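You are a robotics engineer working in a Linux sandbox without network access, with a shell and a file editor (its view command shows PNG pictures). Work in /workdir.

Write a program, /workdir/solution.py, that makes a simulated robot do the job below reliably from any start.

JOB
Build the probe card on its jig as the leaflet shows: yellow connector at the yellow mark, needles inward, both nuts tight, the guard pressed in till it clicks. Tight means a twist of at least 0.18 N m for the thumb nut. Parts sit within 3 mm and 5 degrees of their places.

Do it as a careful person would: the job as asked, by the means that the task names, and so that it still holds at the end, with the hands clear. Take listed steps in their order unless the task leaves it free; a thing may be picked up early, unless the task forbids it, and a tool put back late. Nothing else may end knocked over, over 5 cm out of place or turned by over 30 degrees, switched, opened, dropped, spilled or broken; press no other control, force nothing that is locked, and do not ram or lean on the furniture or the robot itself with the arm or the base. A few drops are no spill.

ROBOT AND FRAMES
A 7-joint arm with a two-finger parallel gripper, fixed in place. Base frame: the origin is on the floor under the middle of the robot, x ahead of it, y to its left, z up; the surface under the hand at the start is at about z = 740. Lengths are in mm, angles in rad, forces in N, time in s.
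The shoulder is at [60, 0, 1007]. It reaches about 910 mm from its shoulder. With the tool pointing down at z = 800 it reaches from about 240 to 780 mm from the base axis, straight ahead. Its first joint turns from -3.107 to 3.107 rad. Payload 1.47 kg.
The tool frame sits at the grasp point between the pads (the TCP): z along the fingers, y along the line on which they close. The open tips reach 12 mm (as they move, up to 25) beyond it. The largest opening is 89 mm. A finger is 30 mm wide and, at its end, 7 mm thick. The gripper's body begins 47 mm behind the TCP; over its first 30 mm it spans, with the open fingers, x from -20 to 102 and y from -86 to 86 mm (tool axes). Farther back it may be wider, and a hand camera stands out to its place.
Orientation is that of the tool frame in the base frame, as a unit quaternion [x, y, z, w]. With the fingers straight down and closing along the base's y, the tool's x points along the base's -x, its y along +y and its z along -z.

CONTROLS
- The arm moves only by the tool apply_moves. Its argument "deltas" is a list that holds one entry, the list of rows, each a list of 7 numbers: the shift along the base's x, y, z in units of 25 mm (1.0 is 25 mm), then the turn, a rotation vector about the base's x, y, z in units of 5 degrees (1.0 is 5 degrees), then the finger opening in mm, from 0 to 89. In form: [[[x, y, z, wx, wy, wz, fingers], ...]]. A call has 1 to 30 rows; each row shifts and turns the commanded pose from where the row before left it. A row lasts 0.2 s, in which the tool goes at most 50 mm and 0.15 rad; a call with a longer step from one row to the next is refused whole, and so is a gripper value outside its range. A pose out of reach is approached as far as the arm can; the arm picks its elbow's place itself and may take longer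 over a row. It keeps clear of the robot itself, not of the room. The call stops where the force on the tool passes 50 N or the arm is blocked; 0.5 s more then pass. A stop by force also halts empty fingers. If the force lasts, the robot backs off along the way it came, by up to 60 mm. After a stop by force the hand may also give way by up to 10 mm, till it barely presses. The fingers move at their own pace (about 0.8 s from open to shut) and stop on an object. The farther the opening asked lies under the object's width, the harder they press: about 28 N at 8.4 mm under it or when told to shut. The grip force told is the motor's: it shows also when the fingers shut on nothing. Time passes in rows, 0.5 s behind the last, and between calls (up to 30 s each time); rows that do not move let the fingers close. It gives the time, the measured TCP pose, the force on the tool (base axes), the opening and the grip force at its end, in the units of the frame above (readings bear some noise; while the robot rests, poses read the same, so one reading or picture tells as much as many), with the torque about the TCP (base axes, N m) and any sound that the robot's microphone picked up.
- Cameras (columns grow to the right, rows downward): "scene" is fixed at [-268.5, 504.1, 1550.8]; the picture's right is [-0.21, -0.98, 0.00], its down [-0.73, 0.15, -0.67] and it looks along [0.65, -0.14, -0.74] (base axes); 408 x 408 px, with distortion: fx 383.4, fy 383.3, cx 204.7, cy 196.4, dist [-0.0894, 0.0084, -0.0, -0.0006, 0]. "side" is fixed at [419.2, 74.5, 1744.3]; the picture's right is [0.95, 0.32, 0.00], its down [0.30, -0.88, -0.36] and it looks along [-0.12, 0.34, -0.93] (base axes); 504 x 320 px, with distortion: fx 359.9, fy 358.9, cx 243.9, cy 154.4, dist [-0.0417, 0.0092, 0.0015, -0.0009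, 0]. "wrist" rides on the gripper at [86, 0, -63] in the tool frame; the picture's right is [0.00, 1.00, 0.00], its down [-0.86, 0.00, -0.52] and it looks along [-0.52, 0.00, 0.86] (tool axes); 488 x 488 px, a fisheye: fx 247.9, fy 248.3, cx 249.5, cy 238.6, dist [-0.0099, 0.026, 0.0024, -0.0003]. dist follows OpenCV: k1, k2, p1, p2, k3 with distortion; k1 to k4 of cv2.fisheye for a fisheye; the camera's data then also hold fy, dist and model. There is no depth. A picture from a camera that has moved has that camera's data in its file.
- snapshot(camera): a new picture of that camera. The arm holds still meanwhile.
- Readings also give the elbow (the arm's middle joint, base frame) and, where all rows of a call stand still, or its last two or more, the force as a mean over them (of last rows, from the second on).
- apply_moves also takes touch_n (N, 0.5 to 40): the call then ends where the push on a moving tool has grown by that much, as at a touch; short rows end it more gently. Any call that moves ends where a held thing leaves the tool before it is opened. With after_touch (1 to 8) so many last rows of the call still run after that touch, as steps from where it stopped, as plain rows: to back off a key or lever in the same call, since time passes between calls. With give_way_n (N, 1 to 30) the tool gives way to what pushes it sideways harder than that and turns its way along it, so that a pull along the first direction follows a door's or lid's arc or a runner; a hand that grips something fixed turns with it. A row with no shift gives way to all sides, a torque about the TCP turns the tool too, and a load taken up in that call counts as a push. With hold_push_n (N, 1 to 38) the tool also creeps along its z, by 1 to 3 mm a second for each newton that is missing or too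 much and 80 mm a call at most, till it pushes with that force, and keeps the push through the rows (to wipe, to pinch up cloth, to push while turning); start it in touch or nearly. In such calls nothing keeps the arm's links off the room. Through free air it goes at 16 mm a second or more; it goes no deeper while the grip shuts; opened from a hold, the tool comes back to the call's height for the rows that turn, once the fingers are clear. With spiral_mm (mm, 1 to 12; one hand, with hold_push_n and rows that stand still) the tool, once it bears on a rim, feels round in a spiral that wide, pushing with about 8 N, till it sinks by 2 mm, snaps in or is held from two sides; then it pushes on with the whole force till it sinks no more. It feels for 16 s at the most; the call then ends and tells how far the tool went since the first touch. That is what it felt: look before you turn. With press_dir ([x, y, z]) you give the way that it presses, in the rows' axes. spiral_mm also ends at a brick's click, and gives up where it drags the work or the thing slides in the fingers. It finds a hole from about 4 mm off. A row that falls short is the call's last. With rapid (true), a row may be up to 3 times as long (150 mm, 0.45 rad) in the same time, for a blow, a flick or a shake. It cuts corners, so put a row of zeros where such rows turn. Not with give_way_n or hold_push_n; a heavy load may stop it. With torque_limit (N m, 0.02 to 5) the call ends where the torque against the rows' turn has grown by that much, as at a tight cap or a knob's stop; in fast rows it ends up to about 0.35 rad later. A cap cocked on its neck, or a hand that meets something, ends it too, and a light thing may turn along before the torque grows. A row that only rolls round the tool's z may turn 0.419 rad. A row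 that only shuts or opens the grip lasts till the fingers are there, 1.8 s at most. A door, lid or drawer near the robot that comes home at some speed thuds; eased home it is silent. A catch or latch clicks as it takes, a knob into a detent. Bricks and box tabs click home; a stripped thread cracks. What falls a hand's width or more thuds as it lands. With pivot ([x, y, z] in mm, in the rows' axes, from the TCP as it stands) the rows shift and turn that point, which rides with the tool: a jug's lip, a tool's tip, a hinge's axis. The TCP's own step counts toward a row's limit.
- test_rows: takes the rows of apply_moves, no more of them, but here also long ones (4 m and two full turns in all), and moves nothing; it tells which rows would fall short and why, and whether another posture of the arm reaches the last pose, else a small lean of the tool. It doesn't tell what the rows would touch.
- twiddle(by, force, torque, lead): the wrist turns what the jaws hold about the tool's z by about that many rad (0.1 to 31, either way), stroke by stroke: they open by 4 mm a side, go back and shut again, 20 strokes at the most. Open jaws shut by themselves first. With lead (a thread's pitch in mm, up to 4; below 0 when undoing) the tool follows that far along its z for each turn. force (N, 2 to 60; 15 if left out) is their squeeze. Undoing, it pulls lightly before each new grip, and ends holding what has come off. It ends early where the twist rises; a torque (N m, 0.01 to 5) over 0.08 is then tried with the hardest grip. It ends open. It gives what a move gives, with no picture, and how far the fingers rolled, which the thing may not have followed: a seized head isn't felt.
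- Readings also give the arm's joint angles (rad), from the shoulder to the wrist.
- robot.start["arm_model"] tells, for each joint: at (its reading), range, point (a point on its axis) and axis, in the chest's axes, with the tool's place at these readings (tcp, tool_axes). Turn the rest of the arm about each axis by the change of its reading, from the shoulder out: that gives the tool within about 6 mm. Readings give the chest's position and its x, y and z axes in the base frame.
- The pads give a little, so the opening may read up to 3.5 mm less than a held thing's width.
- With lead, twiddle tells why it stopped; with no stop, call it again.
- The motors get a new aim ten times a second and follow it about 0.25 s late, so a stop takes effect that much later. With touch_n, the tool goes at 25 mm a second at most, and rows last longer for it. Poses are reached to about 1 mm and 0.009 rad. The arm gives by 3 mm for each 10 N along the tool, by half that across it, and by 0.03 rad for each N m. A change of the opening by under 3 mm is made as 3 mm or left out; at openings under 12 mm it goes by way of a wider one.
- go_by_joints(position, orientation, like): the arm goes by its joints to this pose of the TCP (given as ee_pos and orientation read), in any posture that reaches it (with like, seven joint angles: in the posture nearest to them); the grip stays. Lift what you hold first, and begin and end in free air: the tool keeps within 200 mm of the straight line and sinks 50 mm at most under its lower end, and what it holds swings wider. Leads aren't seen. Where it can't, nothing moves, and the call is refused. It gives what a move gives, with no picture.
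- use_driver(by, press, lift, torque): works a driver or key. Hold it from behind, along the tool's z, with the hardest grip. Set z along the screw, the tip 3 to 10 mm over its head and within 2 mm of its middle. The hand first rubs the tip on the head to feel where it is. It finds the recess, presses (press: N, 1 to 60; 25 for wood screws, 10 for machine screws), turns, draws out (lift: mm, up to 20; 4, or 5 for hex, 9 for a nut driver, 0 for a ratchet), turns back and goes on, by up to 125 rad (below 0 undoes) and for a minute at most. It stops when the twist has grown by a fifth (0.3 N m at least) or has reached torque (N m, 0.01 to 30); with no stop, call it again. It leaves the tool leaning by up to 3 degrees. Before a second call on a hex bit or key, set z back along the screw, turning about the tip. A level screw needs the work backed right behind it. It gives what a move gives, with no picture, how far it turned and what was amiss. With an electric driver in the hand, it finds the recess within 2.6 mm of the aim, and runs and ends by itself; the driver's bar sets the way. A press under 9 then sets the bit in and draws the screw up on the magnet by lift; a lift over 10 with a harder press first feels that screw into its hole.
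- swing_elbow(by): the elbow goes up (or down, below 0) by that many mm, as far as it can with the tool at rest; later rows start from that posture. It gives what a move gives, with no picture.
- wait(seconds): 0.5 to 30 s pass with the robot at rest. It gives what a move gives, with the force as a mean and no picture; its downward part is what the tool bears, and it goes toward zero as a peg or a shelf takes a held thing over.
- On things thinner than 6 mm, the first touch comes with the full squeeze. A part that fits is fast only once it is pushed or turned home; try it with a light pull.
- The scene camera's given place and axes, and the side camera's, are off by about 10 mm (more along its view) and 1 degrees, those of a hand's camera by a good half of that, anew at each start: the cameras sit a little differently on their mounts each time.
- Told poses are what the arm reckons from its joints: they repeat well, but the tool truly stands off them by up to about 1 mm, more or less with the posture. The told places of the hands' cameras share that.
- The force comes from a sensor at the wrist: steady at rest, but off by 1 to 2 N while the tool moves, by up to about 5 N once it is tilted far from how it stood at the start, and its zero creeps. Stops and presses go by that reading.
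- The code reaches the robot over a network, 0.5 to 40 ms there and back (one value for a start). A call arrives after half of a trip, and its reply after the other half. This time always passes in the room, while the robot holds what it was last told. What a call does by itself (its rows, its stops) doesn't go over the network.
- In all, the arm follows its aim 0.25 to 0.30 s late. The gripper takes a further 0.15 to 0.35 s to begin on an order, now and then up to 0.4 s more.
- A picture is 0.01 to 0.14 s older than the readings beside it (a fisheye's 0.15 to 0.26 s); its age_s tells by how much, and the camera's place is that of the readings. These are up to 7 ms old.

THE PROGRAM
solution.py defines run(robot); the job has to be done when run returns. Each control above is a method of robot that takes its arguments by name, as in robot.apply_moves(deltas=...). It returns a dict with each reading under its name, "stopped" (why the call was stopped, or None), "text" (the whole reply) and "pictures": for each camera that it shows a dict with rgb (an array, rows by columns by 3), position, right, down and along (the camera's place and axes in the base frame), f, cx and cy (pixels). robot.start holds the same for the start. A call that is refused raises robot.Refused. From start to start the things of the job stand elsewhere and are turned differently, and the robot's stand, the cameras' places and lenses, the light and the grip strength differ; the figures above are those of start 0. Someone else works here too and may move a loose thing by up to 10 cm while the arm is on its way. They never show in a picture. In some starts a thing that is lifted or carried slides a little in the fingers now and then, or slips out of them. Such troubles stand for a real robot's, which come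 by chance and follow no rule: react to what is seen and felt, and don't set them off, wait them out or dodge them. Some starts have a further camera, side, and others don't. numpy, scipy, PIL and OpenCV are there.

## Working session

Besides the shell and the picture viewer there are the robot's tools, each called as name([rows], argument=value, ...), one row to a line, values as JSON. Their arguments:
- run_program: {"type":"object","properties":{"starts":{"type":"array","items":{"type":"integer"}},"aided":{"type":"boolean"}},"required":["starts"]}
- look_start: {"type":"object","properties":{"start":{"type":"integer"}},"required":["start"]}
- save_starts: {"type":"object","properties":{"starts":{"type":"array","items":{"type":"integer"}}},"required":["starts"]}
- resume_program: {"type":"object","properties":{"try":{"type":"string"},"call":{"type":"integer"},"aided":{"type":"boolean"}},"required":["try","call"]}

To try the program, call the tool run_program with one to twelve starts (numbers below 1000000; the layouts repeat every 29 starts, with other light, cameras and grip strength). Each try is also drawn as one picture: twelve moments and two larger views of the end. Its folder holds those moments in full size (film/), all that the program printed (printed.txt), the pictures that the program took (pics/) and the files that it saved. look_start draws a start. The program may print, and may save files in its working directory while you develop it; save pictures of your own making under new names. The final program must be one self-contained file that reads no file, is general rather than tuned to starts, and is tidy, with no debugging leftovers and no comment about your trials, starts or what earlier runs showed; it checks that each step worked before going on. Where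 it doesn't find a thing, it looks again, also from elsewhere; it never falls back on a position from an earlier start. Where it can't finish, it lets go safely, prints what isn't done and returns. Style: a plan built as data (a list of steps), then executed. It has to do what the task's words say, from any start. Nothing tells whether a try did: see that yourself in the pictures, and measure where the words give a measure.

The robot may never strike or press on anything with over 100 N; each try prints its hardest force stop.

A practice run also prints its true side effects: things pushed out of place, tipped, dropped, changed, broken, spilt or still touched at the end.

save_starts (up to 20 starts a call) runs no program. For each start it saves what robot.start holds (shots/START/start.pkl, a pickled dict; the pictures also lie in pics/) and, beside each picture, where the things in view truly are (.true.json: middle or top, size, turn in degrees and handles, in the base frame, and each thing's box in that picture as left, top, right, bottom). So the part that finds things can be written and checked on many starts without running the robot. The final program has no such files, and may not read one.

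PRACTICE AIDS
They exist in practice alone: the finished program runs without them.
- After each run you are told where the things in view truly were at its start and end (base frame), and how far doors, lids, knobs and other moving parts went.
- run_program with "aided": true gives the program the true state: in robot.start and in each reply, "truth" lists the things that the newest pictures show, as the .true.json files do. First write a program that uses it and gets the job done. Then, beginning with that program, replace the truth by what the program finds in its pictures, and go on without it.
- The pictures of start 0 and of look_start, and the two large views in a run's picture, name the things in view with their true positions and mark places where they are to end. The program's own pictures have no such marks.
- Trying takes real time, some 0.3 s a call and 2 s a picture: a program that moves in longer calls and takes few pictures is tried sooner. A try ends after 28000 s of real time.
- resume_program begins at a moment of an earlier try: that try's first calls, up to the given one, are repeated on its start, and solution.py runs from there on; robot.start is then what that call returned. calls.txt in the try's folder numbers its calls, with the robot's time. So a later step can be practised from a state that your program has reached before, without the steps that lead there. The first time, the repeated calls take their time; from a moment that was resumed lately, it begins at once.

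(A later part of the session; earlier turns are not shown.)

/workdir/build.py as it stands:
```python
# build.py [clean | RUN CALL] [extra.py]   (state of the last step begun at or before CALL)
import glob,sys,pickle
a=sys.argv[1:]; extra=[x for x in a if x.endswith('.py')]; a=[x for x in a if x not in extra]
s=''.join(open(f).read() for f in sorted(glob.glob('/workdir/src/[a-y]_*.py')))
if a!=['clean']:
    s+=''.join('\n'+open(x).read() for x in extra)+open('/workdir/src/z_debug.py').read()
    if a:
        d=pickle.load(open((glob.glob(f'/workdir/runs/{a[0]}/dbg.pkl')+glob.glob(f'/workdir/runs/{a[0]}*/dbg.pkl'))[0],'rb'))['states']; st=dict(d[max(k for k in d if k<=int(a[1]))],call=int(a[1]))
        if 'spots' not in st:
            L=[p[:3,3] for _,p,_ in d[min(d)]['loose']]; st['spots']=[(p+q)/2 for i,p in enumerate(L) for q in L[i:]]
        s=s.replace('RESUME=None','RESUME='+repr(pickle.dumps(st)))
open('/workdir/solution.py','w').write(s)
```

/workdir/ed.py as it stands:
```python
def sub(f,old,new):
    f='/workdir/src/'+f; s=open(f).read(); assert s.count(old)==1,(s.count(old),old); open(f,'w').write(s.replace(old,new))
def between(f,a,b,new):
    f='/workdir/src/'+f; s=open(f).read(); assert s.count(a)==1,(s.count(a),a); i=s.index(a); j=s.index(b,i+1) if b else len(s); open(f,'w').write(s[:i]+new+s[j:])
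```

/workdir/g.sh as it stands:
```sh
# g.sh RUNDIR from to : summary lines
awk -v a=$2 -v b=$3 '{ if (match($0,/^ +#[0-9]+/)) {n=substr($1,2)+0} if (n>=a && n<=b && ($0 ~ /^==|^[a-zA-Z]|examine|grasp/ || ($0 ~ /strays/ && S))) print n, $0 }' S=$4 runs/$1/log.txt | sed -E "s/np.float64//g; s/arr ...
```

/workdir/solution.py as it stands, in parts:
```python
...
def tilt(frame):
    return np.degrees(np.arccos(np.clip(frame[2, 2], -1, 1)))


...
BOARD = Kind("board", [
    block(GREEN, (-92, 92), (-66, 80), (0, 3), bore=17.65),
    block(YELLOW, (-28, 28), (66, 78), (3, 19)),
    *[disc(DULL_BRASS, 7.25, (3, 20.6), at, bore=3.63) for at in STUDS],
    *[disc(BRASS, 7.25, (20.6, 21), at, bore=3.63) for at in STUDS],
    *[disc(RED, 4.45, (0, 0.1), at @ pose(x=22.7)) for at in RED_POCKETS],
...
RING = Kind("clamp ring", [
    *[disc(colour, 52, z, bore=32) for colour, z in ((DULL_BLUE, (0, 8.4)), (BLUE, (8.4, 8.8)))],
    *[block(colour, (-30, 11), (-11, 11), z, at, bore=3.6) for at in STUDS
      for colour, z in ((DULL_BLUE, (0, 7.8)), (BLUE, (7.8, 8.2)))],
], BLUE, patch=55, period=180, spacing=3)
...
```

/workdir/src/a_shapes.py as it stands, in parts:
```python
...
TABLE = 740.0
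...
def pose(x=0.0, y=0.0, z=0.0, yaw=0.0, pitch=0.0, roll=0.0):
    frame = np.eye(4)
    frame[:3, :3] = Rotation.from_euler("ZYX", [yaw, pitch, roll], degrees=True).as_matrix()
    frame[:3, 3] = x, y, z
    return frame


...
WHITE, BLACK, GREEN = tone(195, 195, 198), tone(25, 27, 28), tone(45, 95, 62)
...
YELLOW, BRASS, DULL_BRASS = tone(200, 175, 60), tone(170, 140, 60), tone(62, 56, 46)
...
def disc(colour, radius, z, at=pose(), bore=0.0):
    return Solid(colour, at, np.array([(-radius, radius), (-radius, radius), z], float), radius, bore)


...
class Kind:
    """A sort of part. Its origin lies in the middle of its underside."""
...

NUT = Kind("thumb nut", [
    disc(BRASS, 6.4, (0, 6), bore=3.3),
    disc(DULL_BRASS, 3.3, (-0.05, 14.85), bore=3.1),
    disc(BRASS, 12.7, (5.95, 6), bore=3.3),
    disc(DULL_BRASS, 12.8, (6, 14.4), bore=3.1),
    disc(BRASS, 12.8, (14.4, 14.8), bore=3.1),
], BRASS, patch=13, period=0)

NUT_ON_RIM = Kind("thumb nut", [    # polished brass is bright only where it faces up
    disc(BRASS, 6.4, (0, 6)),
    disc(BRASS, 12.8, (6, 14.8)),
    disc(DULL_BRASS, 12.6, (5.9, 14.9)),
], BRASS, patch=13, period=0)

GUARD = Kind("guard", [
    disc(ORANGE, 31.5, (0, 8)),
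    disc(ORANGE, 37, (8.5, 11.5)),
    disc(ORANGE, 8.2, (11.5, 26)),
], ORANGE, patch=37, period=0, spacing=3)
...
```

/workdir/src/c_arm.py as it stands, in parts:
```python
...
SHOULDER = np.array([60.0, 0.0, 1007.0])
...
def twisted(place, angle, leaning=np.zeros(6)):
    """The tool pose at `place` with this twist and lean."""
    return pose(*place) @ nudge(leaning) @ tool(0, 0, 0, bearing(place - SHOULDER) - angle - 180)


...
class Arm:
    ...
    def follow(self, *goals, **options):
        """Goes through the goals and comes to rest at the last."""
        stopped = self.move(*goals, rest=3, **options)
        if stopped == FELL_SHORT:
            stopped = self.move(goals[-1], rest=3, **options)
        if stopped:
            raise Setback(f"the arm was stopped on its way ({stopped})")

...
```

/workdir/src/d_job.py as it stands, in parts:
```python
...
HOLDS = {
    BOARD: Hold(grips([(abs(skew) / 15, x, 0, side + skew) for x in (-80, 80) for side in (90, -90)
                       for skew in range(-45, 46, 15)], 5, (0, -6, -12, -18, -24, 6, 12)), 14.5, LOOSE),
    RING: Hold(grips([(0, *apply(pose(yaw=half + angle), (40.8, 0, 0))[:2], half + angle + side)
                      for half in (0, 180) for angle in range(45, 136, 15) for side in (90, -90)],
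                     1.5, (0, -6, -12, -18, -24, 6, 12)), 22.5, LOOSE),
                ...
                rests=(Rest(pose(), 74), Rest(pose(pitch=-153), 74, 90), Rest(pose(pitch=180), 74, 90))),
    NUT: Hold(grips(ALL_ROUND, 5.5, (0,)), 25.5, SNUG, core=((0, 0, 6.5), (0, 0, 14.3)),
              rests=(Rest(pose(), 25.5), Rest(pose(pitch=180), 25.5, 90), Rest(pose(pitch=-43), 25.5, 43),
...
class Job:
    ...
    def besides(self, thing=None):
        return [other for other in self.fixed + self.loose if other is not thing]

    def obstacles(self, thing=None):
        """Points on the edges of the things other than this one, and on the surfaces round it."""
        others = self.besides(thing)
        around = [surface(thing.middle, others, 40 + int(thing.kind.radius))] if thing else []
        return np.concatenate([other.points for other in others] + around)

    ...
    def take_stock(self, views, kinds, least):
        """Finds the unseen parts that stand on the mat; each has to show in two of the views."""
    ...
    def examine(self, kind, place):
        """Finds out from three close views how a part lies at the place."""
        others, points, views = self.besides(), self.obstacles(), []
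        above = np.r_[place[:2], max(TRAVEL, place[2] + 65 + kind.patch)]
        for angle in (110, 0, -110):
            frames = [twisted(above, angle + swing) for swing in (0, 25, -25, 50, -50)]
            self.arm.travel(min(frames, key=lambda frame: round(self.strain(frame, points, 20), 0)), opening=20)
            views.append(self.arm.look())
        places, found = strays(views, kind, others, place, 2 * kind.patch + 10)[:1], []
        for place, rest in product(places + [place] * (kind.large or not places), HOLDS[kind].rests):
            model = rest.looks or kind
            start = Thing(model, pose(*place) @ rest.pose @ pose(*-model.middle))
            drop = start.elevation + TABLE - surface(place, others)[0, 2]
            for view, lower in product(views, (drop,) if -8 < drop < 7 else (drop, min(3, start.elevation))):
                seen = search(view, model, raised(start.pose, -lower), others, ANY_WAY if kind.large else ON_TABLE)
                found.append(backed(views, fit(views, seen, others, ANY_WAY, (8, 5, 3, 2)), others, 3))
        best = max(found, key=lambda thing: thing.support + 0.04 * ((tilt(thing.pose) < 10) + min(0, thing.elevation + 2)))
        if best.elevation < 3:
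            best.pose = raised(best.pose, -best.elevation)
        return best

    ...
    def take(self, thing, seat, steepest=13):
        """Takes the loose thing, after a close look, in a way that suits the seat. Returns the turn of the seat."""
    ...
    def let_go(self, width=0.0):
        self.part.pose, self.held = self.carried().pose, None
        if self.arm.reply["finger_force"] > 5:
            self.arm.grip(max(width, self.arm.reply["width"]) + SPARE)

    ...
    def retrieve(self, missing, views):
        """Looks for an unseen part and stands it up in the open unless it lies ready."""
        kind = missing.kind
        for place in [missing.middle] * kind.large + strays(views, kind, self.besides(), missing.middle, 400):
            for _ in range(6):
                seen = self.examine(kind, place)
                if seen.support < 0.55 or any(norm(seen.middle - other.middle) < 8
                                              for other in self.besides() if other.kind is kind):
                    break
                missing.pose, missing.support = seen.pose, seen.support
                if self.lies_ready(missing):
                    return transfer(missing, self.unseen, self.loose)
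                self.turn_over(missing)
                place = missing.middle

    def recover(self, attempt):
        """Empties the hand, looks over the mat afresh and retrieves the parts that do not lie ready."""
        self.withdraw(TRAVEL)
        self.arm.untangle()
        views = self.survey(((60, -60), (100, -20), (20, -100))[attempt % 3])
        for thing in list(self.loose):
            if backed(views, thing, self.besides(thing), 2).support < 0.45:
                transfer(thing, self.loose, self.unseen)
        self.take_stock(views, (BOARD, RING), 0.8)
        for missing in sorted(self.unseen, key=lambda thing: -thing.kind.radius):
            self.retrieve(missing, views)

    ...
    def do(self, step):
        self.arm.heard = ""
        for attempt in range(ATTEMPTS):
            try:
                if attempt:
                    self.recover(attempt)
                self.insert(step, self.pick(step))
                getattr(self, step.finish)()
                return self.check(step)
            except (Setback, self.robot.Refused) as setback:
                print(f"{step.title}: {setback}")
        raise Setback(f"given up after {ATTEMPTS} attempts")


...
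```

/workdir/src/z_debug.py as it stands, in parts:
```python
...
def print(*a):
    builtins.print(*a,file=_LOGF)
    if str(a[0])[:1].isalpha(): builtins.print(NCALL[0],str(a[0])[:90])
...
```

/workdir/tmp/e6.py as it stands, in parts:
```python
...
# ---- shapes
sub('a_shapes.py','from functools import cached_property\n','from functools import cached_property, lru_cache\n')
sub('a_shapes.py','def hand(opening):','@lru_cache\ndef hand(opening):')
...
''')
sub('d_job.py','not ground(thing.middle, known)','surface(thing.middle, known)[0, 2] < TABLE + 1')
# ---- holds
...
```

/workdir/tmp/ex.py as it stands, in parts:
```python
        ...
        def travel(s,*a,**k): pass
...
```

View /workdir/tmp/a.png

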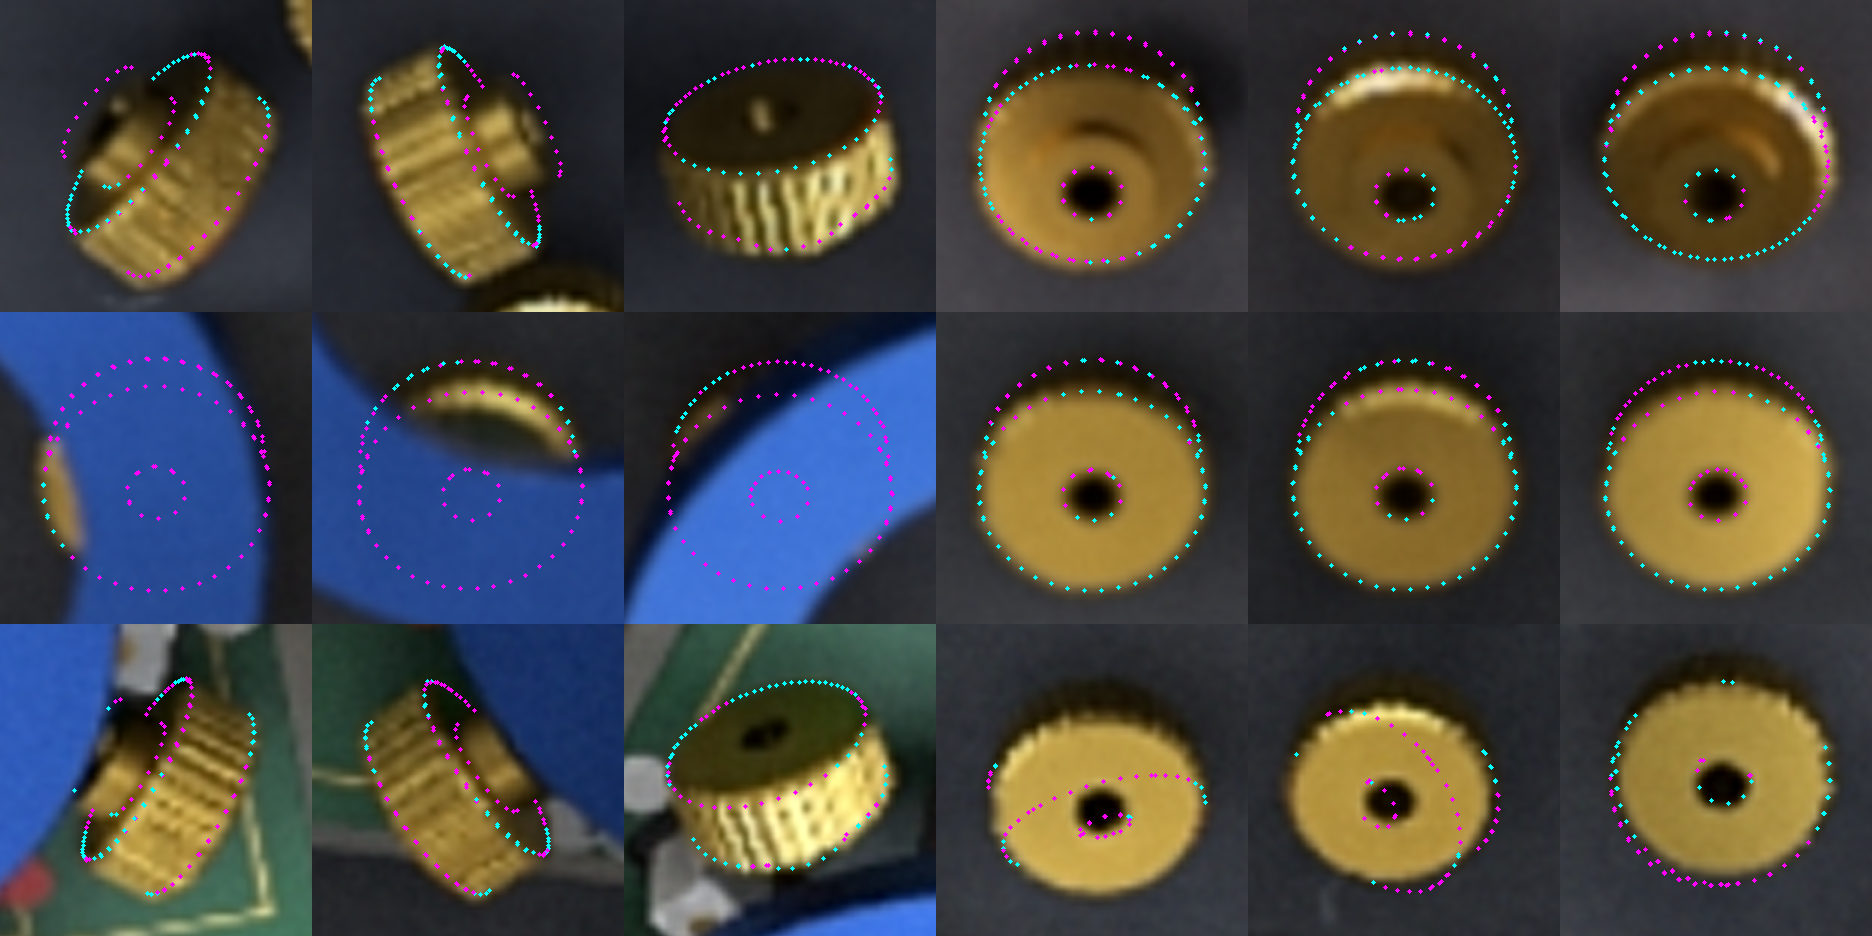

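```bash
cd /workdir && export PYTHONPATH=.:$PYTHONPATH && python3 - <<'E'
from ed import *
between('a_shapes.py','NUT = Kind("thumb nut"','GUARD = Kind','''NUT = Kind("thumb nut", [
    disc(BRASS, 6.4, (0, 5.3)),
    disc(BRASS, 12.75, (5.25, 5.3)),
    disc(DULL_BRASS, 12.8, (5.3, 14.4)),
    disc(BRASS, 12.8, (14.4, 14.8)),
    *[disc(BLACK, 2.75, (-0.05, 14.85))] * 3,   # the bore counts threefold, as it tells which side is up
], BRASS, patch=13, period=0)

NUT_ON_RIM = Kind("thumb nut", [                # polished brass is bright only where it faces up
    disc(BRASS, 6.4, (0, 5.1)),
    disc(DULL_BRASS, 6.2, (-0.1, 0)),
    disc(BRASS, 12.9, (5.1, 14.9)),
    disc(DULL_BRASS, 12.7, (5, 15)),
], BRASS, patch=13, period=0)

''')
sub('d_job.py','core=((0, 0, 6.5), (0, 0, 14.3))','core=((0, 0, 6), (0, 0, 14.3))')
E
python3 tmp/ex.py "thumb nut" 028_start0 028_start1 028_start2 > tmp/e1.txt & python3 tmp/ex.py "thumb nut" 028_start3 028_start4 028_start5 026 > tmp/e2.txt; wait; cat tmp/e1.txt tmp/e2.txt
```

```text
028_start0 244 true 90 [738.0, 768.0] | got 90 s0.68 d[-0.   1.   0.1] | right 0.68 wrong 0.36 t14 e3 
028_start0 290 true 90 [738.0, 768.0] | got 89 s0.66 d[-0.4  1.2  0.1] | right 0.66 wrong 0.31 t12 e3 
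028_start0 303 true 0 [789.0, 804.0] | got 3 s0.91 d[0.7 0.5 0.9] | right 0.91 wrong 0.47 t171 e50 
028_start0 404 true 0 [789.0, 804.0] | got 2 s0.88 d[ 2.4 -0.2  0.8] | right 0.88 wrong 0.62 t166 e47 
028_start1 278 true 20 [736.0, 762.0] | got 21 s0.74 d[ 0.8  0.5 -0.3] | right 0.74 wrong 0.57 t164 e3 
028_start1 337 true 180 [740.0, 755.0] | got 180 s0.78 d[ 1.1  0.3 -0.4] | right 0.78 wrong 0.68 t1 e-5 
028_start1 362 true 180 [740.0, 755.0] | got 179 s0.78 d[ 0.5  0.1 -0.4] | right 0.78 wrong 0.63 t1 e-5 
028_start1 391 true 0 [740.0, 755.0] | got 4 s0.84 d[ 0.7  0.4 -0.9] | right 0.84 wrong 0.63 t177 e4 
028_start2 346 true 1 [740.0, 756.0] | got 17 s0.54 d[-1.9  1.  -1.1] | right 0.54 wrong 0.27 t66 e-4 BAD
028_start2 369 true 1 [740.0, 756.0] | got 14 s0.33 d[-0.  -0.7 -0.8] | right 0.33 wrong 0.25 t154 e5 BAD
028_start2 524 true 180 [740.0, 755.0] | got 179 s0.82 d[ 0.1  0.3 -0.5] | right 0.82 wrong 0.71 t2 e-5 
028_start2 544 true 156 [783.0, 808.0] | got 158 s0.80 d[-0.4  0.6 -0.9] | right 0.80 wrong 0.70 t23 e42 
028_start2 563 true 156 [783.0, 808.0] | got 158 s0.80 d[-0.5  0.4 -1.1] | right 0.80 wrong 0.72 t21 e43 
028_start2 582 true 180 [783.0, 798.0] | got 179 s0.84 d[-1.1  0.6 -0. ] | right 0.84 wrong 0.76 t2 e38 
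028_start3 335 true 12 [738.0, 760.0] | got 22 s0.57 d[ 0.1  2.9 -0.3] | right 0.57 wrong 0.51 t158 e4 
028_start3 349 true 1 [740.0, 755.0] | got 84 s0.21 d[-20.5 -11.5  -9.4] | right 0.13 wrong 0.21 t84 e4 BAD
028_start3 403 true 0 [740.0, 755.0] | got 1 s0.86 d[ 0.1 -0.  -0.6] | right 0.86 wrong 0.64 t178 e4 
028_start3 469 true 0 [740.0, 755.0] | got 1 s0.86 d[ 0.3  0.2 -0.6] | right 0.86 wrong 0.63 t177 e4 
028_start3 498 true 180 [740.0, 755.0] | got 180 s0.79 d[ 0.4 -0.3 -0.4] | right 0.79 wrong 0.63 t1 e-5 
028_start3 517 true 180 [783.0, 798.0] | got 178 s0.79 d[ 0.6 -0.3 -0.1] | right 0.79 wrong 0.70 t5 e39 
028_start4 414 true 0 [757.0, 772.0] | got 3 s0.86 d[-0.  -0.8 -0.1] | right 0.86 wrong 0.64 t177 e21 
028_start5 326 true 90 [752.0, 788.0] | got 89 s0.66 d[-1.5  0.7 -0.4] | right 0.66 wrong 0.43 t24 e16 
028_start5 340 true 0 [740.0, 755.0] | got 3 s0.82 d[-0.8  0.8 -0.8] | right 0.82 wrong 0.40 t40 e-1 
028_start5 372 true 90 [752.0, 788.0] | got 91 s0.70 d[-1.7  0.7  0.2] | right 0.70 wrong 0.46 t28 e16 
028_start5 386 true 0 [789.0, 804.0] | got 2 s0.90 d[-0.4  0.6  0.8] | right 0.90 wrong 0.67 t28 e46 
026_start5 597 true 171 [763.0, 783.0] | got 174 s0.72 d[-0.8  0.3 -0.4] | right 0.72 wrong 0.57 t5 e21 
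026_start5 635 true 171 [763.0, 783.0] | got 174 s0.73 d[-0.7  0.1 -0.6] | right 0.73 wrong 0.58 t5 e21 
```

```bash
cd /workdir && export PYTHONPATH=.:$PYTHONPATH && python3 - <<'E'
from ed import *
sub('d_job.py','''    def recover(self, attempt):
        """Empties the hand, looks over the mat afresh and retrieves the parts that do not lie ready."""''','''    def recover(self, kind, attempt):
        """Empties the hand, looks over the mat afresh and retrieves the parts of the kind that do not lie ready."""''')
sub('d_job.py','''        for missing in sorted(self.unseen, key=lambda thing: -thing.kind.radius):
''','''        for missing in [thing for thing in self.unseen if thing.kind is kind]:
''')
sub('d_job.py','self.recover(attempt)','self.recover(step.kind, attempt)')
E
cat > tmp/drop.py <<'E'
def _test(s,step):
    rng=np.random.default_rng(int(abs(s.arm.mount[:3,3].sum())*1e4)); mine={}
    for kind in DROPS:
      try:
        thing=mine.setdefault(kind,next(t for t in s.loose if t.kind is kind))
        if thing not in s.loose: print('lost'); continue
        s.take(thing,thing.pose); pts=s.obstacles()
        spot=max(s.spots,key=lambda p:min(90,norm(pts[:,:2]-p[:2],axis=1).min())-abs(norm(p[:2]-SHOULDER[:2])-480)/10)
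        pitch=rng.uniform(25,65) if kind is not GUARD else 65
        s.arm.travel(twisted(np.r_[spot[:2],TABLE+130],85))
        s.arm.follow(twisted(np.r_[spot[:2],TABLE+(70 if kind is not GUARD else 95)],85)@pose(pitch=pitch)); s.let_go()
        print(f'DROP {kind.name} {pitch:.0f}')
      except Setback as e: print(f'setback {e}')
      for attempt in range(1,4):
            try: s.recover(kind,attempt)
            except (Setback,s.robot.Refused) as e: print(f'setback {e}')
            if thing in s.loose: break
    raise SystemExit
Job.do=_test
DROPS=(NUT,NUT,NUT,GUARD,NUT,GUARD,NUT)
E
python3 build.py tmp/drop.py
```

```text
(no output)
```

run_program(starts=[6,7,10], aided=true)

```text
start 6: the program ran to its end; ended at 402 s after 186 calls; force stops 0; side effects: none; picture: runs/029_start6/film.png
truly, at the start (base frame, mm): probe board middle [348.0, 667.0, 751.0], turned 59.0 degrees; red probe middle [242.0, 400.0, 749.0], turned 102.0 degrees; white probe middle [401.0, 220.0, 749.0], turned 57.0 degrees; red probe middle [272.0, 458.0, 749.0], turned 61.0 degrees; white probe middle [525.0, 244.0, 749.0], turned 144.0 degrees; red probe middle [169.0, 458.0, 749.0], turned -32.0 degrees; white probe middle [497.0, 99.0, 749.0], turned 92.0 degrees; red probe middle [147.0, 567.0, 749.0], turned 79.0 degrees; white probe middle [527.0, 171.0, 749.0], turned 91.0 degrees; clamp ring middle [627.0, 311.0, 744.0], turned 149.0 degrees; thumb nut middle [239.0, 516.0, 747.0], turned -49.0 degrees; thumb nut middle [248.0, 293.0, 747.0], turned -54.0 degrees; needle guard middle [371.0, 321.0, 753.0], turned -175.0 degrees
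truly, at the end (base frame, mm): probe board middle [348.0, 667.0, 751.0], turned 59.0 degrees; red probe middle [266.0, 361.0, 749.0], turned 35.0 degrees; white probe middle [401.0, 220.0, 749.0], turned 57.0 degrees; red probe middle [272.0, 458.0, 749.0], turned 61.0 degrees; white probe middle [525.0, 244.0, 749.0], turned 144.0 degrees; red probe middle [169.0, 458.0, 749.0], turned -32.0 degrees; white probe middle [497.0, 99.0, 749.0], turned 92.0 degrees; red probe middle [147.0, 567.0, 749.0], turned 79.0 degrees; white probe middle [527.0, 171.0, 749.0], turned 91.0 degrees; clamp ring middle [627.0, 311.0, 744.0], turned 149.0 degrees; thumb nut middle [268.0, 385.0, 753.0], turned -54.0 degrees; thumb nut middle [248.0, 293.0, 747.0], turned -54.0 degrees; needle guard middle [359.0, 264.0, 753.0], turned 19.0 degrees; probe card leaflet middle [705.0, 563.0, 873.0], turned -44.0 degrees
25 setback the thumb nut is not where it was seen
52 DROP thumb nut 62
76 setback the fingers met something over the thumb nut
99 setback the fingers met something over the thumb nut
132 lost
140 DROP guard 65
159 lost
167 DROP guard 65
186 lost
186 exit
186 END calls 186 pics 75 real 468s

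start 7: the program crashed; ended at 600 s after 248 calls; force stops 0; side effects: none; picture: runs/029_start7/film.png
truly, at the start (base frame, mm): probe board middle [378.0, 545.0, 751.0], turned -161.0 degrees; red probe middle [300.0, 413.0, 749.0], turned 147.0 degrees; white probe middle [592.0, 256.0, 749.0], turned -126.0 degrees; red probe middle [245.0, 322.0, 749.0], turned 140.0 degrees; white probe middle [493.0, 144.0, 749.0], turned 146.0 degrees; red probe middle [228.0, 391.0, 749.0], turned 50.0 degrees; white probe middle [533.0, 79.0, 749.0], turned 45.0 degrees; red probe middle [186.0, 468.0, 749.0], turned -131.0 degrees; white probe middle [589.0, 61.0, 749.0], turned 74.0 degrees; clamp ring middle [700.0, 212.0, 744.0], turned 26.0 degrees; thumb nut middle [337.0, 331.0, 747.0], turned 136.0 degrees; thumb nut middle [560.0, 150.0, 747.0], turned -118.0 degrees; needle guard middle [417.0, 197.0, 753.0], turned -57.0 degrees
truly, at the end (base frame, mm): probe board middle [378.0, 545.0, 751.0], turned -161.0 degrees; red probe middle [300.0, 413.0, 749.0], turned 147.0 degrees; white probe middle [592.0, 256.0, 749.0], turned -126.0 degrees; red probe middle [245.0, 322.0, 749.0], turned 140.0 degrees; white probe middle [493.0, 144.0, 749.0], turned 146.0 degrees; red probe middle [228.0, 391.0, 749.0], turned 50.0 degrees; white probe middle [533.0, 79.0, 749.0], turned 45.0 degrees; red probe middle [186.0, 468.0, 749.0], turned -131.0 degrees; white probe middle [589.0, 61.0, 749.0], turned 74.0 degrees; clamp ring middle [700.0, 212.0, 744.0], turned 26.0 degrees; thumb nut middle [386.0, 218.0, 751.0], turned 138.0 degrees; thumb nut middle [560.0, 150.0, 747.0], turned -118.0 degrees; needle guard middle [423.0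, 191.0, 753.0], turned -58.0 degrees
31 DROP thumb nut 50
121 DROP thumb nut 46
248 lost
248 END calls 248 pics 94 real 753s
Traceback (most recent call last):
  File "solution.py", line 1362, in run
    try: _run(Spy(robot))
         ~~~~^^^^^^^^^^^^
  File "solution.py", line 1229, in run
    job.do(to_do[0])
    ~~~~~~^^^^^^^^^^
  File "solution.py", line 1348, in _d
    return _do(s,step)
  File "solution.py", line 1240, in _test
    thing=mine.setdefault(kind,next(t for t in s.loose if t.kind is kind))
                               ~~~~^^^^^^^^^^^^^^^^^^^^^^^^^^^^^^^^^^^^^^
StopIteration

start 10: the program ran to its end; ended at 785 s after 351 calls; force stops 0; side effects: none; picture: runs/029_start10/film.png
truly, at the start (base frame, mm): probe board middle [380.0, 708.0, 751.0], turned 44.0 degrees; red probe middle [243.0, 603.0, 749.0], turned 35.0 degrees; white probe middle [447.0, 214.0, 749.0], turned 40.0 degrees; red probe middle [295.0, 457.0, 749.0], turned 42.0 degrees; white probe middle [521.0, 250.0, 749.0], turned 26.0 degrees; red probe middle [268.0, 523.0, 749.0], turned 130.0 degrees; white probe middle [503.0, 168.0, 749.0], turned -9.0 degrees; red probe middle [158.0, 533.0, 749.0], turned -122.0 degrees; white probe middle [566.0, 190.0, 749.0], turned 124.0 degrees; clamp ring middle [645.0, 320.0, 744.0], turned 47.0 degrees; thumb nut middle [403.0, 571.0, 747.0], turned -177.0 degrees; thumb nut middle [505.0, 306.0, 747.0], turned -110.0 degrees; needle guard middle [369.0, 339.0, 753.0], turned -134.0 degrees
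truly, at the end (base frame, mm): probe board middle [380.0, 708.0, 751.0], turned 44.0 degrees; red probe middle [243.0, 603.0, 749.0], turned 35.0 degrees; white probe middle [399.0, 185.0, 749.0], turned 20.0 degrees; red probe middle [286.0, 500.0, 749.0], turned -18.0 degrees; red probe middle [268.0, 525.0, 749.0], turned 134.0 degrees; white probe middle [503.0, 168.0, 749.0], turned -9.0 degrees; red probe middle [158.0, 533.0, 749.0], turned -122.0 degrees; clamp ring middle [645.0, 320.0, 744.0], turned 47.0 degrees; thumb nut middle [403.0, 571.0, 747.0], turned -177.0 degrees; thumb nut middle [300.0, 378.0, 747.0], turned 104.0 degrees; needle guard middle [434.0, 259.0, 753.0], turned 59.0 degrees; paste pot middle [191.0, 728.0, 758.0], turned -45.0 degrees; squeegee middle [81.0, 689.0, 756.0], turned -45.0 degrees
29 setback the fingers closed to 0 mm on the thumb nut
56 DROP thumb nut 55
90 setback the fingers met something over the thumb nut
179 DROP thumb nut 44
220 DROP guard 65
249 DROP thumb nut 47
304 DROP guard 65
331 setback the part has slipped out of the fingers
351 exit
351 END calls 351 pics 123 real 985s
```

```bash
cd /workdir; f() { echo start $1; bash g.sh 029_start$1 $2 $3 | sed -E 's/"TRUE/T/; s/, tilt, / t/; s/, elev, / e/' | cut -c1-165; }; f 6 20 190; f 7 28 250
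```

```text
start 6
22 == board onto the studs after call 23 t=41.5
24 setback the thumb nut is not where it was seen
43 examine 16.4s (thumb nut, (0.9), ([329.4, 529.3, 740.1, -24.4, 1.0, -0.1 ]) t1 e(0.0), T [ 0.0 0.8 -0.6] {yaw: -60.0, tilt: 0, z: [740.0, 755.0]}")
45 grasp thumb nut [ 0. -0. 30.5 90. 0. 180. ] twist -3 tilt 1 strain 0.0
52 DROP thumb nut 62
72 examine 16.3s (thumb nut, (0.5), ([274.5, 387.9, 752.8, 113.3, -87.5, -78.7]) t90 e(0.0), T [ 0.1 1.2 -0.4] {yaw: -54.0, tilt: 90, z: [737.0, 768.0]}")
74 grasp thumb nut [ 18.2 -0.7 25.3 177.6 -65. 180. ] twist -152 tilt 25 strain 2.3
76 setback the fingers met something over the thumb nut
95 examine 18.3s (thumb nut, (0.5), ([274.3, 388.2, 752.8, 85.9, -88.8, -50.6]) t89 e(0.0), T [ 0.0 1.0 -0.3] {yaw: -54.0, tilt: 90, z: [737.0, 768.0]}")
97 grasp thumb nut [ 18.4 -0.2 29.7 179.1 -65. 180. ] twist -152 tilt 24 strain 2.1
99 setback the fingers met something over the thumb nut
118 examine 17.0s (thumb nut, (0.5), ([274.6, 387.7, 752.8, -51.1, -80.1, 85.4]) t89 e(0.0), T [-0.1 1.4 -0.4] {yaw: -54.0, tilt: 90, z: [737.0, 768.0]}")
124 examine 20.1s (thumb nut, (0.0), ([127.6, 376.3, 740.4, -9.3, -0.6, -4.3]) t4 e(0.0), T [137.1 30.4 5.8] {yaw: -54.0, tilt: 90, z: [737.0, 768.0]}")
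131 examine 26.9s (thumb nut, (0.3), ([259.8, 234.1, 782.8, -11.9, -89.7, -20.3]) t90 e(30.0), T [-36. 43.4 33.7] {yaw: -54.0, tilt: 0, z: [740.0, 755.0]}")
131 lost
133 grasp guard [ 0. 0. 39. 45. 0. 180.] twist -1 tilt 0 strain 0.0
140 DROP guard 65
158 examine 22.8s (guard, (0.9), ([360.8, 261.0, 740.2, 0.5, 0.2, -0.4]) t1 e(0.0), T [ 0.1 0.8 -0.2] {yaw: 97.0, tilt: 0, z: [740.0, 766.0]}")
158 lost
160 grasp guard [ 0. 0. 39. 45. 0. 180.] twist -5 tilt 1 strain 0.0
167 DROP guard 65
185 examine 21.5s (guard, (0.9), ([358.7, 262.5, 740.1, 0.0, 0.2, -0.2]) t0 e(0.0), T [ 0.2 1.4 -0.1] {yaw: 19.0, tilt: 0, z: [740.0, 766.0]}")
185 lost
185 exit
185 END calls 186 pics 75 real 468s
start 7
31 DROP thumb nut 50
49 examine 13.8s (thumb nut, (0.0), ([383.8, 208.0, 740.0, -0.0, -0. , 0. ]) t0 e(0.0), T [-10.8 59.9 -0.5] {yaw: 45.0, tilt: 180, z: [740.0, 755.0]}")
56 examine 20.1s (thumb nut, (0.1), ([435.0, 179.8 , 754.9, -15.3, -80.0, 149.2]) t99 e(0.0), T [ -22.1 -17.9 -111.8] {yaw: 45.0, tilt: 180, z: [740.0, 755.0]}")
63 examine 18.7s (thumb nut, (0.1), ([432.6, 175.4, 754.8, 179.9, -0. , 180. ]) t180 e(0.0), T [59.7 92.4 0.3] {yaw: 45.0, tilt: 180, z: [740.0, 755.0]}")
82 examine 15.8s (thumb nut, (0.8), ([ 373.0, 267.8, 755.0, 177.9, -0.9, -179.7 ]) t179 e(0.0), T [-0.0 0.1 0.5] {yaw: 45.0, tilt: 180, z: [740.0, 755.0]}")
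84 grasp thumb nut [ 15.3 8.5 -11.2 -148.4 64.9 1.7] twist 75 tilt 64 strain 3.8
97 examine 17.0s (thumb nut, (0.7), ([351.2, 283.3, 752.8, 119.2, -89.6, 7.9]) t90 e(0.0), T [0.0 0.0 0.4] {yaw: -143.0, tilt: 90, z: [737.0, 768.0]}")
99 grasp thumb nut [ 18.3 0.0 25.3 -179.9 -65. -180. ] twist 93 tilt 25 strain 2.5
112 examine 16.3s (thumb nut, (0.9), ([330.1, 306.6, 740.1, -5.2, 1.2, -0.4]) t1 e(0.0), T [ 0.7 -0.6 -0.6] {yaw: 59.0, tilt: 0, z: [740.0, 755.0]}")
114 grasp thumb nut [ 0. 0. 30.5 60. 0. 180. ] twist -6 tilt 1 strain 0.0
121 DROP thumb nut 46
139 examine 23.5s (thumb nut, (0.7), ([ 393.8, 255.5, 755.1, -176.7, -1.3, -179.0]) t178 e(0.0), T [-0.3 -0.4 0.6] {yaw: 168.0, tilt: 180, z: [740.0, 755.0]}")
141 grasp thumb nut [ 14.8 7.8 -13.1 -146.7 64.9 3.5] twist 66 tilt 64 strain 1.8
152 examine 20.2s (thumb nut, (0.7), ([ 332.9, 257.9, 753.1, -160.8, -88.4, 122.0]) t91 e(0.0), T [-0. 0.2 0.3] {yaw: -130.0, tilt: 90, z: [737.0, 768.0]}")
154 grasp thumb nut [ 18.3 0.4 25.3 -178.7 -65. -180. ] twist -94 tilt 26 strain 4.1
166 examine 22.3s (thumb nut, (0.1), ([403.8, 191.9, 743.5, 0.1, -31.7, -10.6]) t33 e(0.0), T [-11.2 22.7 12.7] {yaw: 138.0, tilt: 42, z: [737.0, 766.0]}")
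173 examine 30.3s (thumb nut, (0.1), ([ 409.1, 178.8, 752.7, -137.4, -52.7, 18.2]) t55 e(5.4), T [ -7.0 -40.2 12.5 ] {yaw: 138.0, tilt: 42, z: [737.0, 766.0]}")
180 examine 26.7s (thumb nut, (0.1), ([419.1, 195.7, 768.2, 38.5, -79.2, 104.3]) t93 e(14.7), T [-19.2 -1.0 -46.5] {yaw: 138.0, tilt: 42, z: [737.0, 766.0]}")
201 examine 23.5s (thumb nut, (0.1), ([426.4 , 200.0, 756.3, -4.2, -6.0, 13.0]) t14 e(14.8), T [-41.9 14.2 -11.7] {yaw: 138.0, tilt: 42, z: [737.0, 766.0]}")
207 examine 28.5s (thumb nut, (0.2), ([432.6, 188.2 , 758.5, 4.1, -21.4, -15.9]) t27 e(15.7), T [-44.0 29.2 10.4] {yaw: 138.0, tilt: 42, z: [737.0, 766.0]}")
214 examine 28.3s (thumb nut, (0.2), ([433.0, 189.7, 759.2, -11.5, -29.2, -0.6]) t29 e(16.1), T [-49.2 18.0 10.8] {yaw: 138.0, tilt: 42, z: [737.0, 766.0]}")
233 examine 24.2s (thumb nut, (0.1), ([432.5, 190.6, 758.2, 7.9, -19.3 , -4.7]) t20 e(16.1), T [-42.3 32.8 2.3] {yaw: 138.0, tilt: 42, z: [737.0, 766.0]}")
240 examine 26.2s (thumb nut, (0.1), ([412.8, 190.5, 765.7, 129.4 , -83.4, 7.8]) t83 e(13.5), T [-10.2 -2.1 -47.3] {yaw: 138.0, tilt: 42, z: [737.0, 766.0]}")
247 examine 27.0s (thumb nut, (0.1), ([ 435.6, 189.5, 764.3, -147.5, -75.9, 111.2]) t95 e(10.2), T [-6.4 -8.7 50.2] {yaw: 138.0, tilt: 42, z: [737.0, 766.0]}")
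247 lost
247 END calls 248 pics 94 real 753s
```

```bash
cd /workdir && f() { echo start $1; bash g.sh 029_start$1 $2 $3 | sed -E 's/"TRUE/T/; s/, tilt, / t/; s/, elev, / e/' | cut -c1-165; }; f 10 50 360
```

```text
start 10
56 DROP thumb nut 55
74 examine 15.4s (thumb nut, (0.7), ([ 449.5, 212.1, 754.9, -179.7, 0.5, -179.6 ]) t179 e(0.0), T [ 0.6 -1.1 0.4] {yaw: -75.0, tilt: 180, z: [740.0, 755.0]}")
76 grasp thumb nut [ 11.8 11.8 -13.1 -135.2 65. -0.3 ] twist 75 tilt 66 strain 2.8
86 examine 13.8s (thumb nut, (0.8), ([ 456.4, 203.3, 754.9, -172.5, -0.1, -179.2]) t179 e(0.0), T [ 0.4 -0.1 0.4] {yaw: -116.0, tilt: 180, z: [740.0, 755.0]}")
88 grasp thumb nut [ 12.6 12.2 -11.2 -133.6 64.9 1.5] twist 67 tilt 65 strain 4.2
90 setback the fingers met something over the thumb nut
110 examine 16.1s (thumb nut, (0.7), ([ 456.4, 203.5 , 754.9, 176.8, 0.2, -179.3]) t179 e(0.0), T [ 0.4 -0.4 0.4] {yaw: -116.0, tilt: 180, z: [740.0, 755.0]}")
113 grasp thumb nut [ 4.2 16.1 -13.1 -105.2 65. -0.2] twist 107 tilt 66 strain 2.6
124 examine 13.0s (thumb nut, (0.0), ([282.9, 406.7, 740.0, 0. , 0. , 0. ]) t0 e(0.0), T [-65.9 122.2 5.4] {yaw: -35.0, tilt: 90, z: [735.0, 771.0]}")
131 examine 23.3s (thumb nut, (0.0), ([441.1 , 94.3, 778.6, 173.0, -44.5, 22.5]) t49 e(32.5), T [ 45.7 -466.9 89.8] {yaw: -177.0, tilt: 0, z: [740.0, 755.0]}")
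137 examine 25.2s (thumb nut, (0.2), ([ 340.7, 219.2, 771.0, -138.6, -78.3, -0.0]) t78 e(19.4), T [ -40.2 -314.4 97.7] {yaw: -35.0, tilt: 90, z: [735.0, 771.0]}")
156 examine 25.9s (thumb nut, (0.7), ([222.3, 536.4, 752.8, -0.0, -88.7, 55.9]) t89 e(0.0), T [0.0 0.2 1.7] {yaw: -35.0, tilt: 90, z: [735.0, 771.0]}")
158 grasp thumb nut [ 18.3 0.3 25.3 -178.9 -65. 180. ] twist -162 tilt 24 strain 2.9
170 examine 18.9s (thumb nut, (0.9), ([261.3, 433.7 , 740.1, -6.9, 1.3, -0.4]) t1 e(0.0), T [-0.4 -0.8 -0.6] {yaw: 38.0, tilt: 0, z: [740.0, 755.0]}")
172 grasp thumb nut [ 0. 0. 30.5 75. 0. 180. ] twist -3 tilt 1 strain 0.0
179 DROP thumb nut 44
197 examine 20.3s (thumb nut, (0.6), ([348.1, 373.6, 752.7 , -77.9, -85.8, 63.6]) t88 e(0.0), T [ 0.0 -0.6 0.7] {yaw: -105.0, tilt: 90, z: [735.0, 771.0]}")
199 grasp thumb nut [ 18.2 1.2 25.3 -176.2 -65. -180. ] twist -111 tilt 23 strain 2.5
211 examine 16.9s (thumb nut, (0.9), ([260.1, 436.0, 740.1, -23.0, 0.3, -1. ]) t1 e(0.0), T [ 0.2 -1.1 -0.6] {yaw: 30.0, tilt: 0, z: [740.0, 755.0]}")
213 grasp guard [ 0. 0. 39. 45. 0. 180.] twist 0 tilt 0 strain 0.0
220 DROP guard 65
240 examine 22.3s (guard, (0.9), ([431.2, 265.1, 740.0, 1.3 , 0.0, -0.1]) t0 e(0.0), T [-0.3 -1.1 -0.1 ] {yaw: 135.0, tilt: 0, z: [740.0, 766.0]}")
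242 grasp thumb nut [ -0. 0. 30.5 90. 0. 180. ] twist -1 tilt 1 strain 0.0
249 DROP thumb nut 47
267 examine 17.5s (thumb nut, (0.8), ([ 390.4, 341.5, 754.9 , -177.3, 0.1, -179.5]) t180 e(0.0), T [ 0.4 -0.4 0.4 ] {yaw: -148.0, tilt: 180, z: [740.0, 755.0]}")
269 grasp thumb nut [ 15.2 8.7 -11.2 -149.3 65. 0.6] twist 75 tilt 65 strain 3.6
282 examine 24.8s (thumb nut, (0.6), ([ 325.6, 351.2, 753.0, -108.4, -89. , -115.9]) t90 e(0.0), T [0.0 0.7 0.6] {yaw: 46.0, tilt: 90, z: [735.0, 771.0]}")
284 grasp thumb nut [ 18.3 -0.2 25.3 179.1 -65. -180. ] twist 94 tilt 25 strain 5.3
295 examine 19.0s (thumb nut, (0.8), ([305.0, 374.2, 740.0, -19.2, 0.4 , -0.1]) t0 e(0.0), T [-0.6 -1.5 -0.5] {yaw: 104.0, tilt: 0, z: [740.0, 755.0]}")
297 grasp guard [ -0. 0. 39. 30. 0. 180.] twist 4 tilt 0 strain 0.0
304 DROP guard 65
324 examine 20.3s (guard, (0.9), ([435.1 , 259.9, 740.1, 3.5, -0.0, -0.2]) t0 e(0.0), T [-1.1 -0.9 -0.1] {yaw: 59.0, tilt: 0, z: [740.0, 766.0]}")
326 grasp thumb nut [ 0. 0. 30.5 75. 0. 180. ] twist 1 tilt 0 strain 0.0
331 setback the part has slipped out of the fingers
350 examine 22.6s (thumb nut, (0.9), ([300.8, 379.1, 740.0, -25.8, 0.3, -0.6]) t1 e(0.0), T [-0.3 -1.4 -0.6 ] {yaw: 104.0, tilt: 0, z: [740.0, 755.0]}")
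350 exit
350 END calls 351 pics 123 real 985s
```

```bash
cd /workdir && export PYTHONPATH=.:$PYTHONPATH && python3 - <<'E'
from ed import *
sub('d_job.py','self.take_stock(views, (BOARD, RING), 0.8)','self.take_stock(views, [other for other in HOLDS if other.large or other is not kind], 0.8)')
sub('d_job.py','''                if seen.support < 0.55 or any(norm(seen.middle - other.middle) < 8
                                              for other in self.besides() if other.kind is kind):''','''                if seen.support < 0.5 or any(norm(seen.middle - other.middle) < 8
                                             for other in self.besides() if other.kind is kind):''')
sub('d_job.py','''        best = max(found, key=lambda thing: thing.support + 0.04 * ((tilt(thing.pose) < 10) + min(0, thing.elevation + 2)))
''','''        best = max(found, key=lambda thing: 25 * thing.support + (tilt(thing.pose) < 10) + min(0, thing.elevation + 2))
''')
E
rm -rf tmp/src_030; cp -r src tmp/src_030; python3 build.py clean; awk 'length>120{print FILENAME": "FNR": "length}' solution.py; python3 build.py
```

```text
(no output)
```

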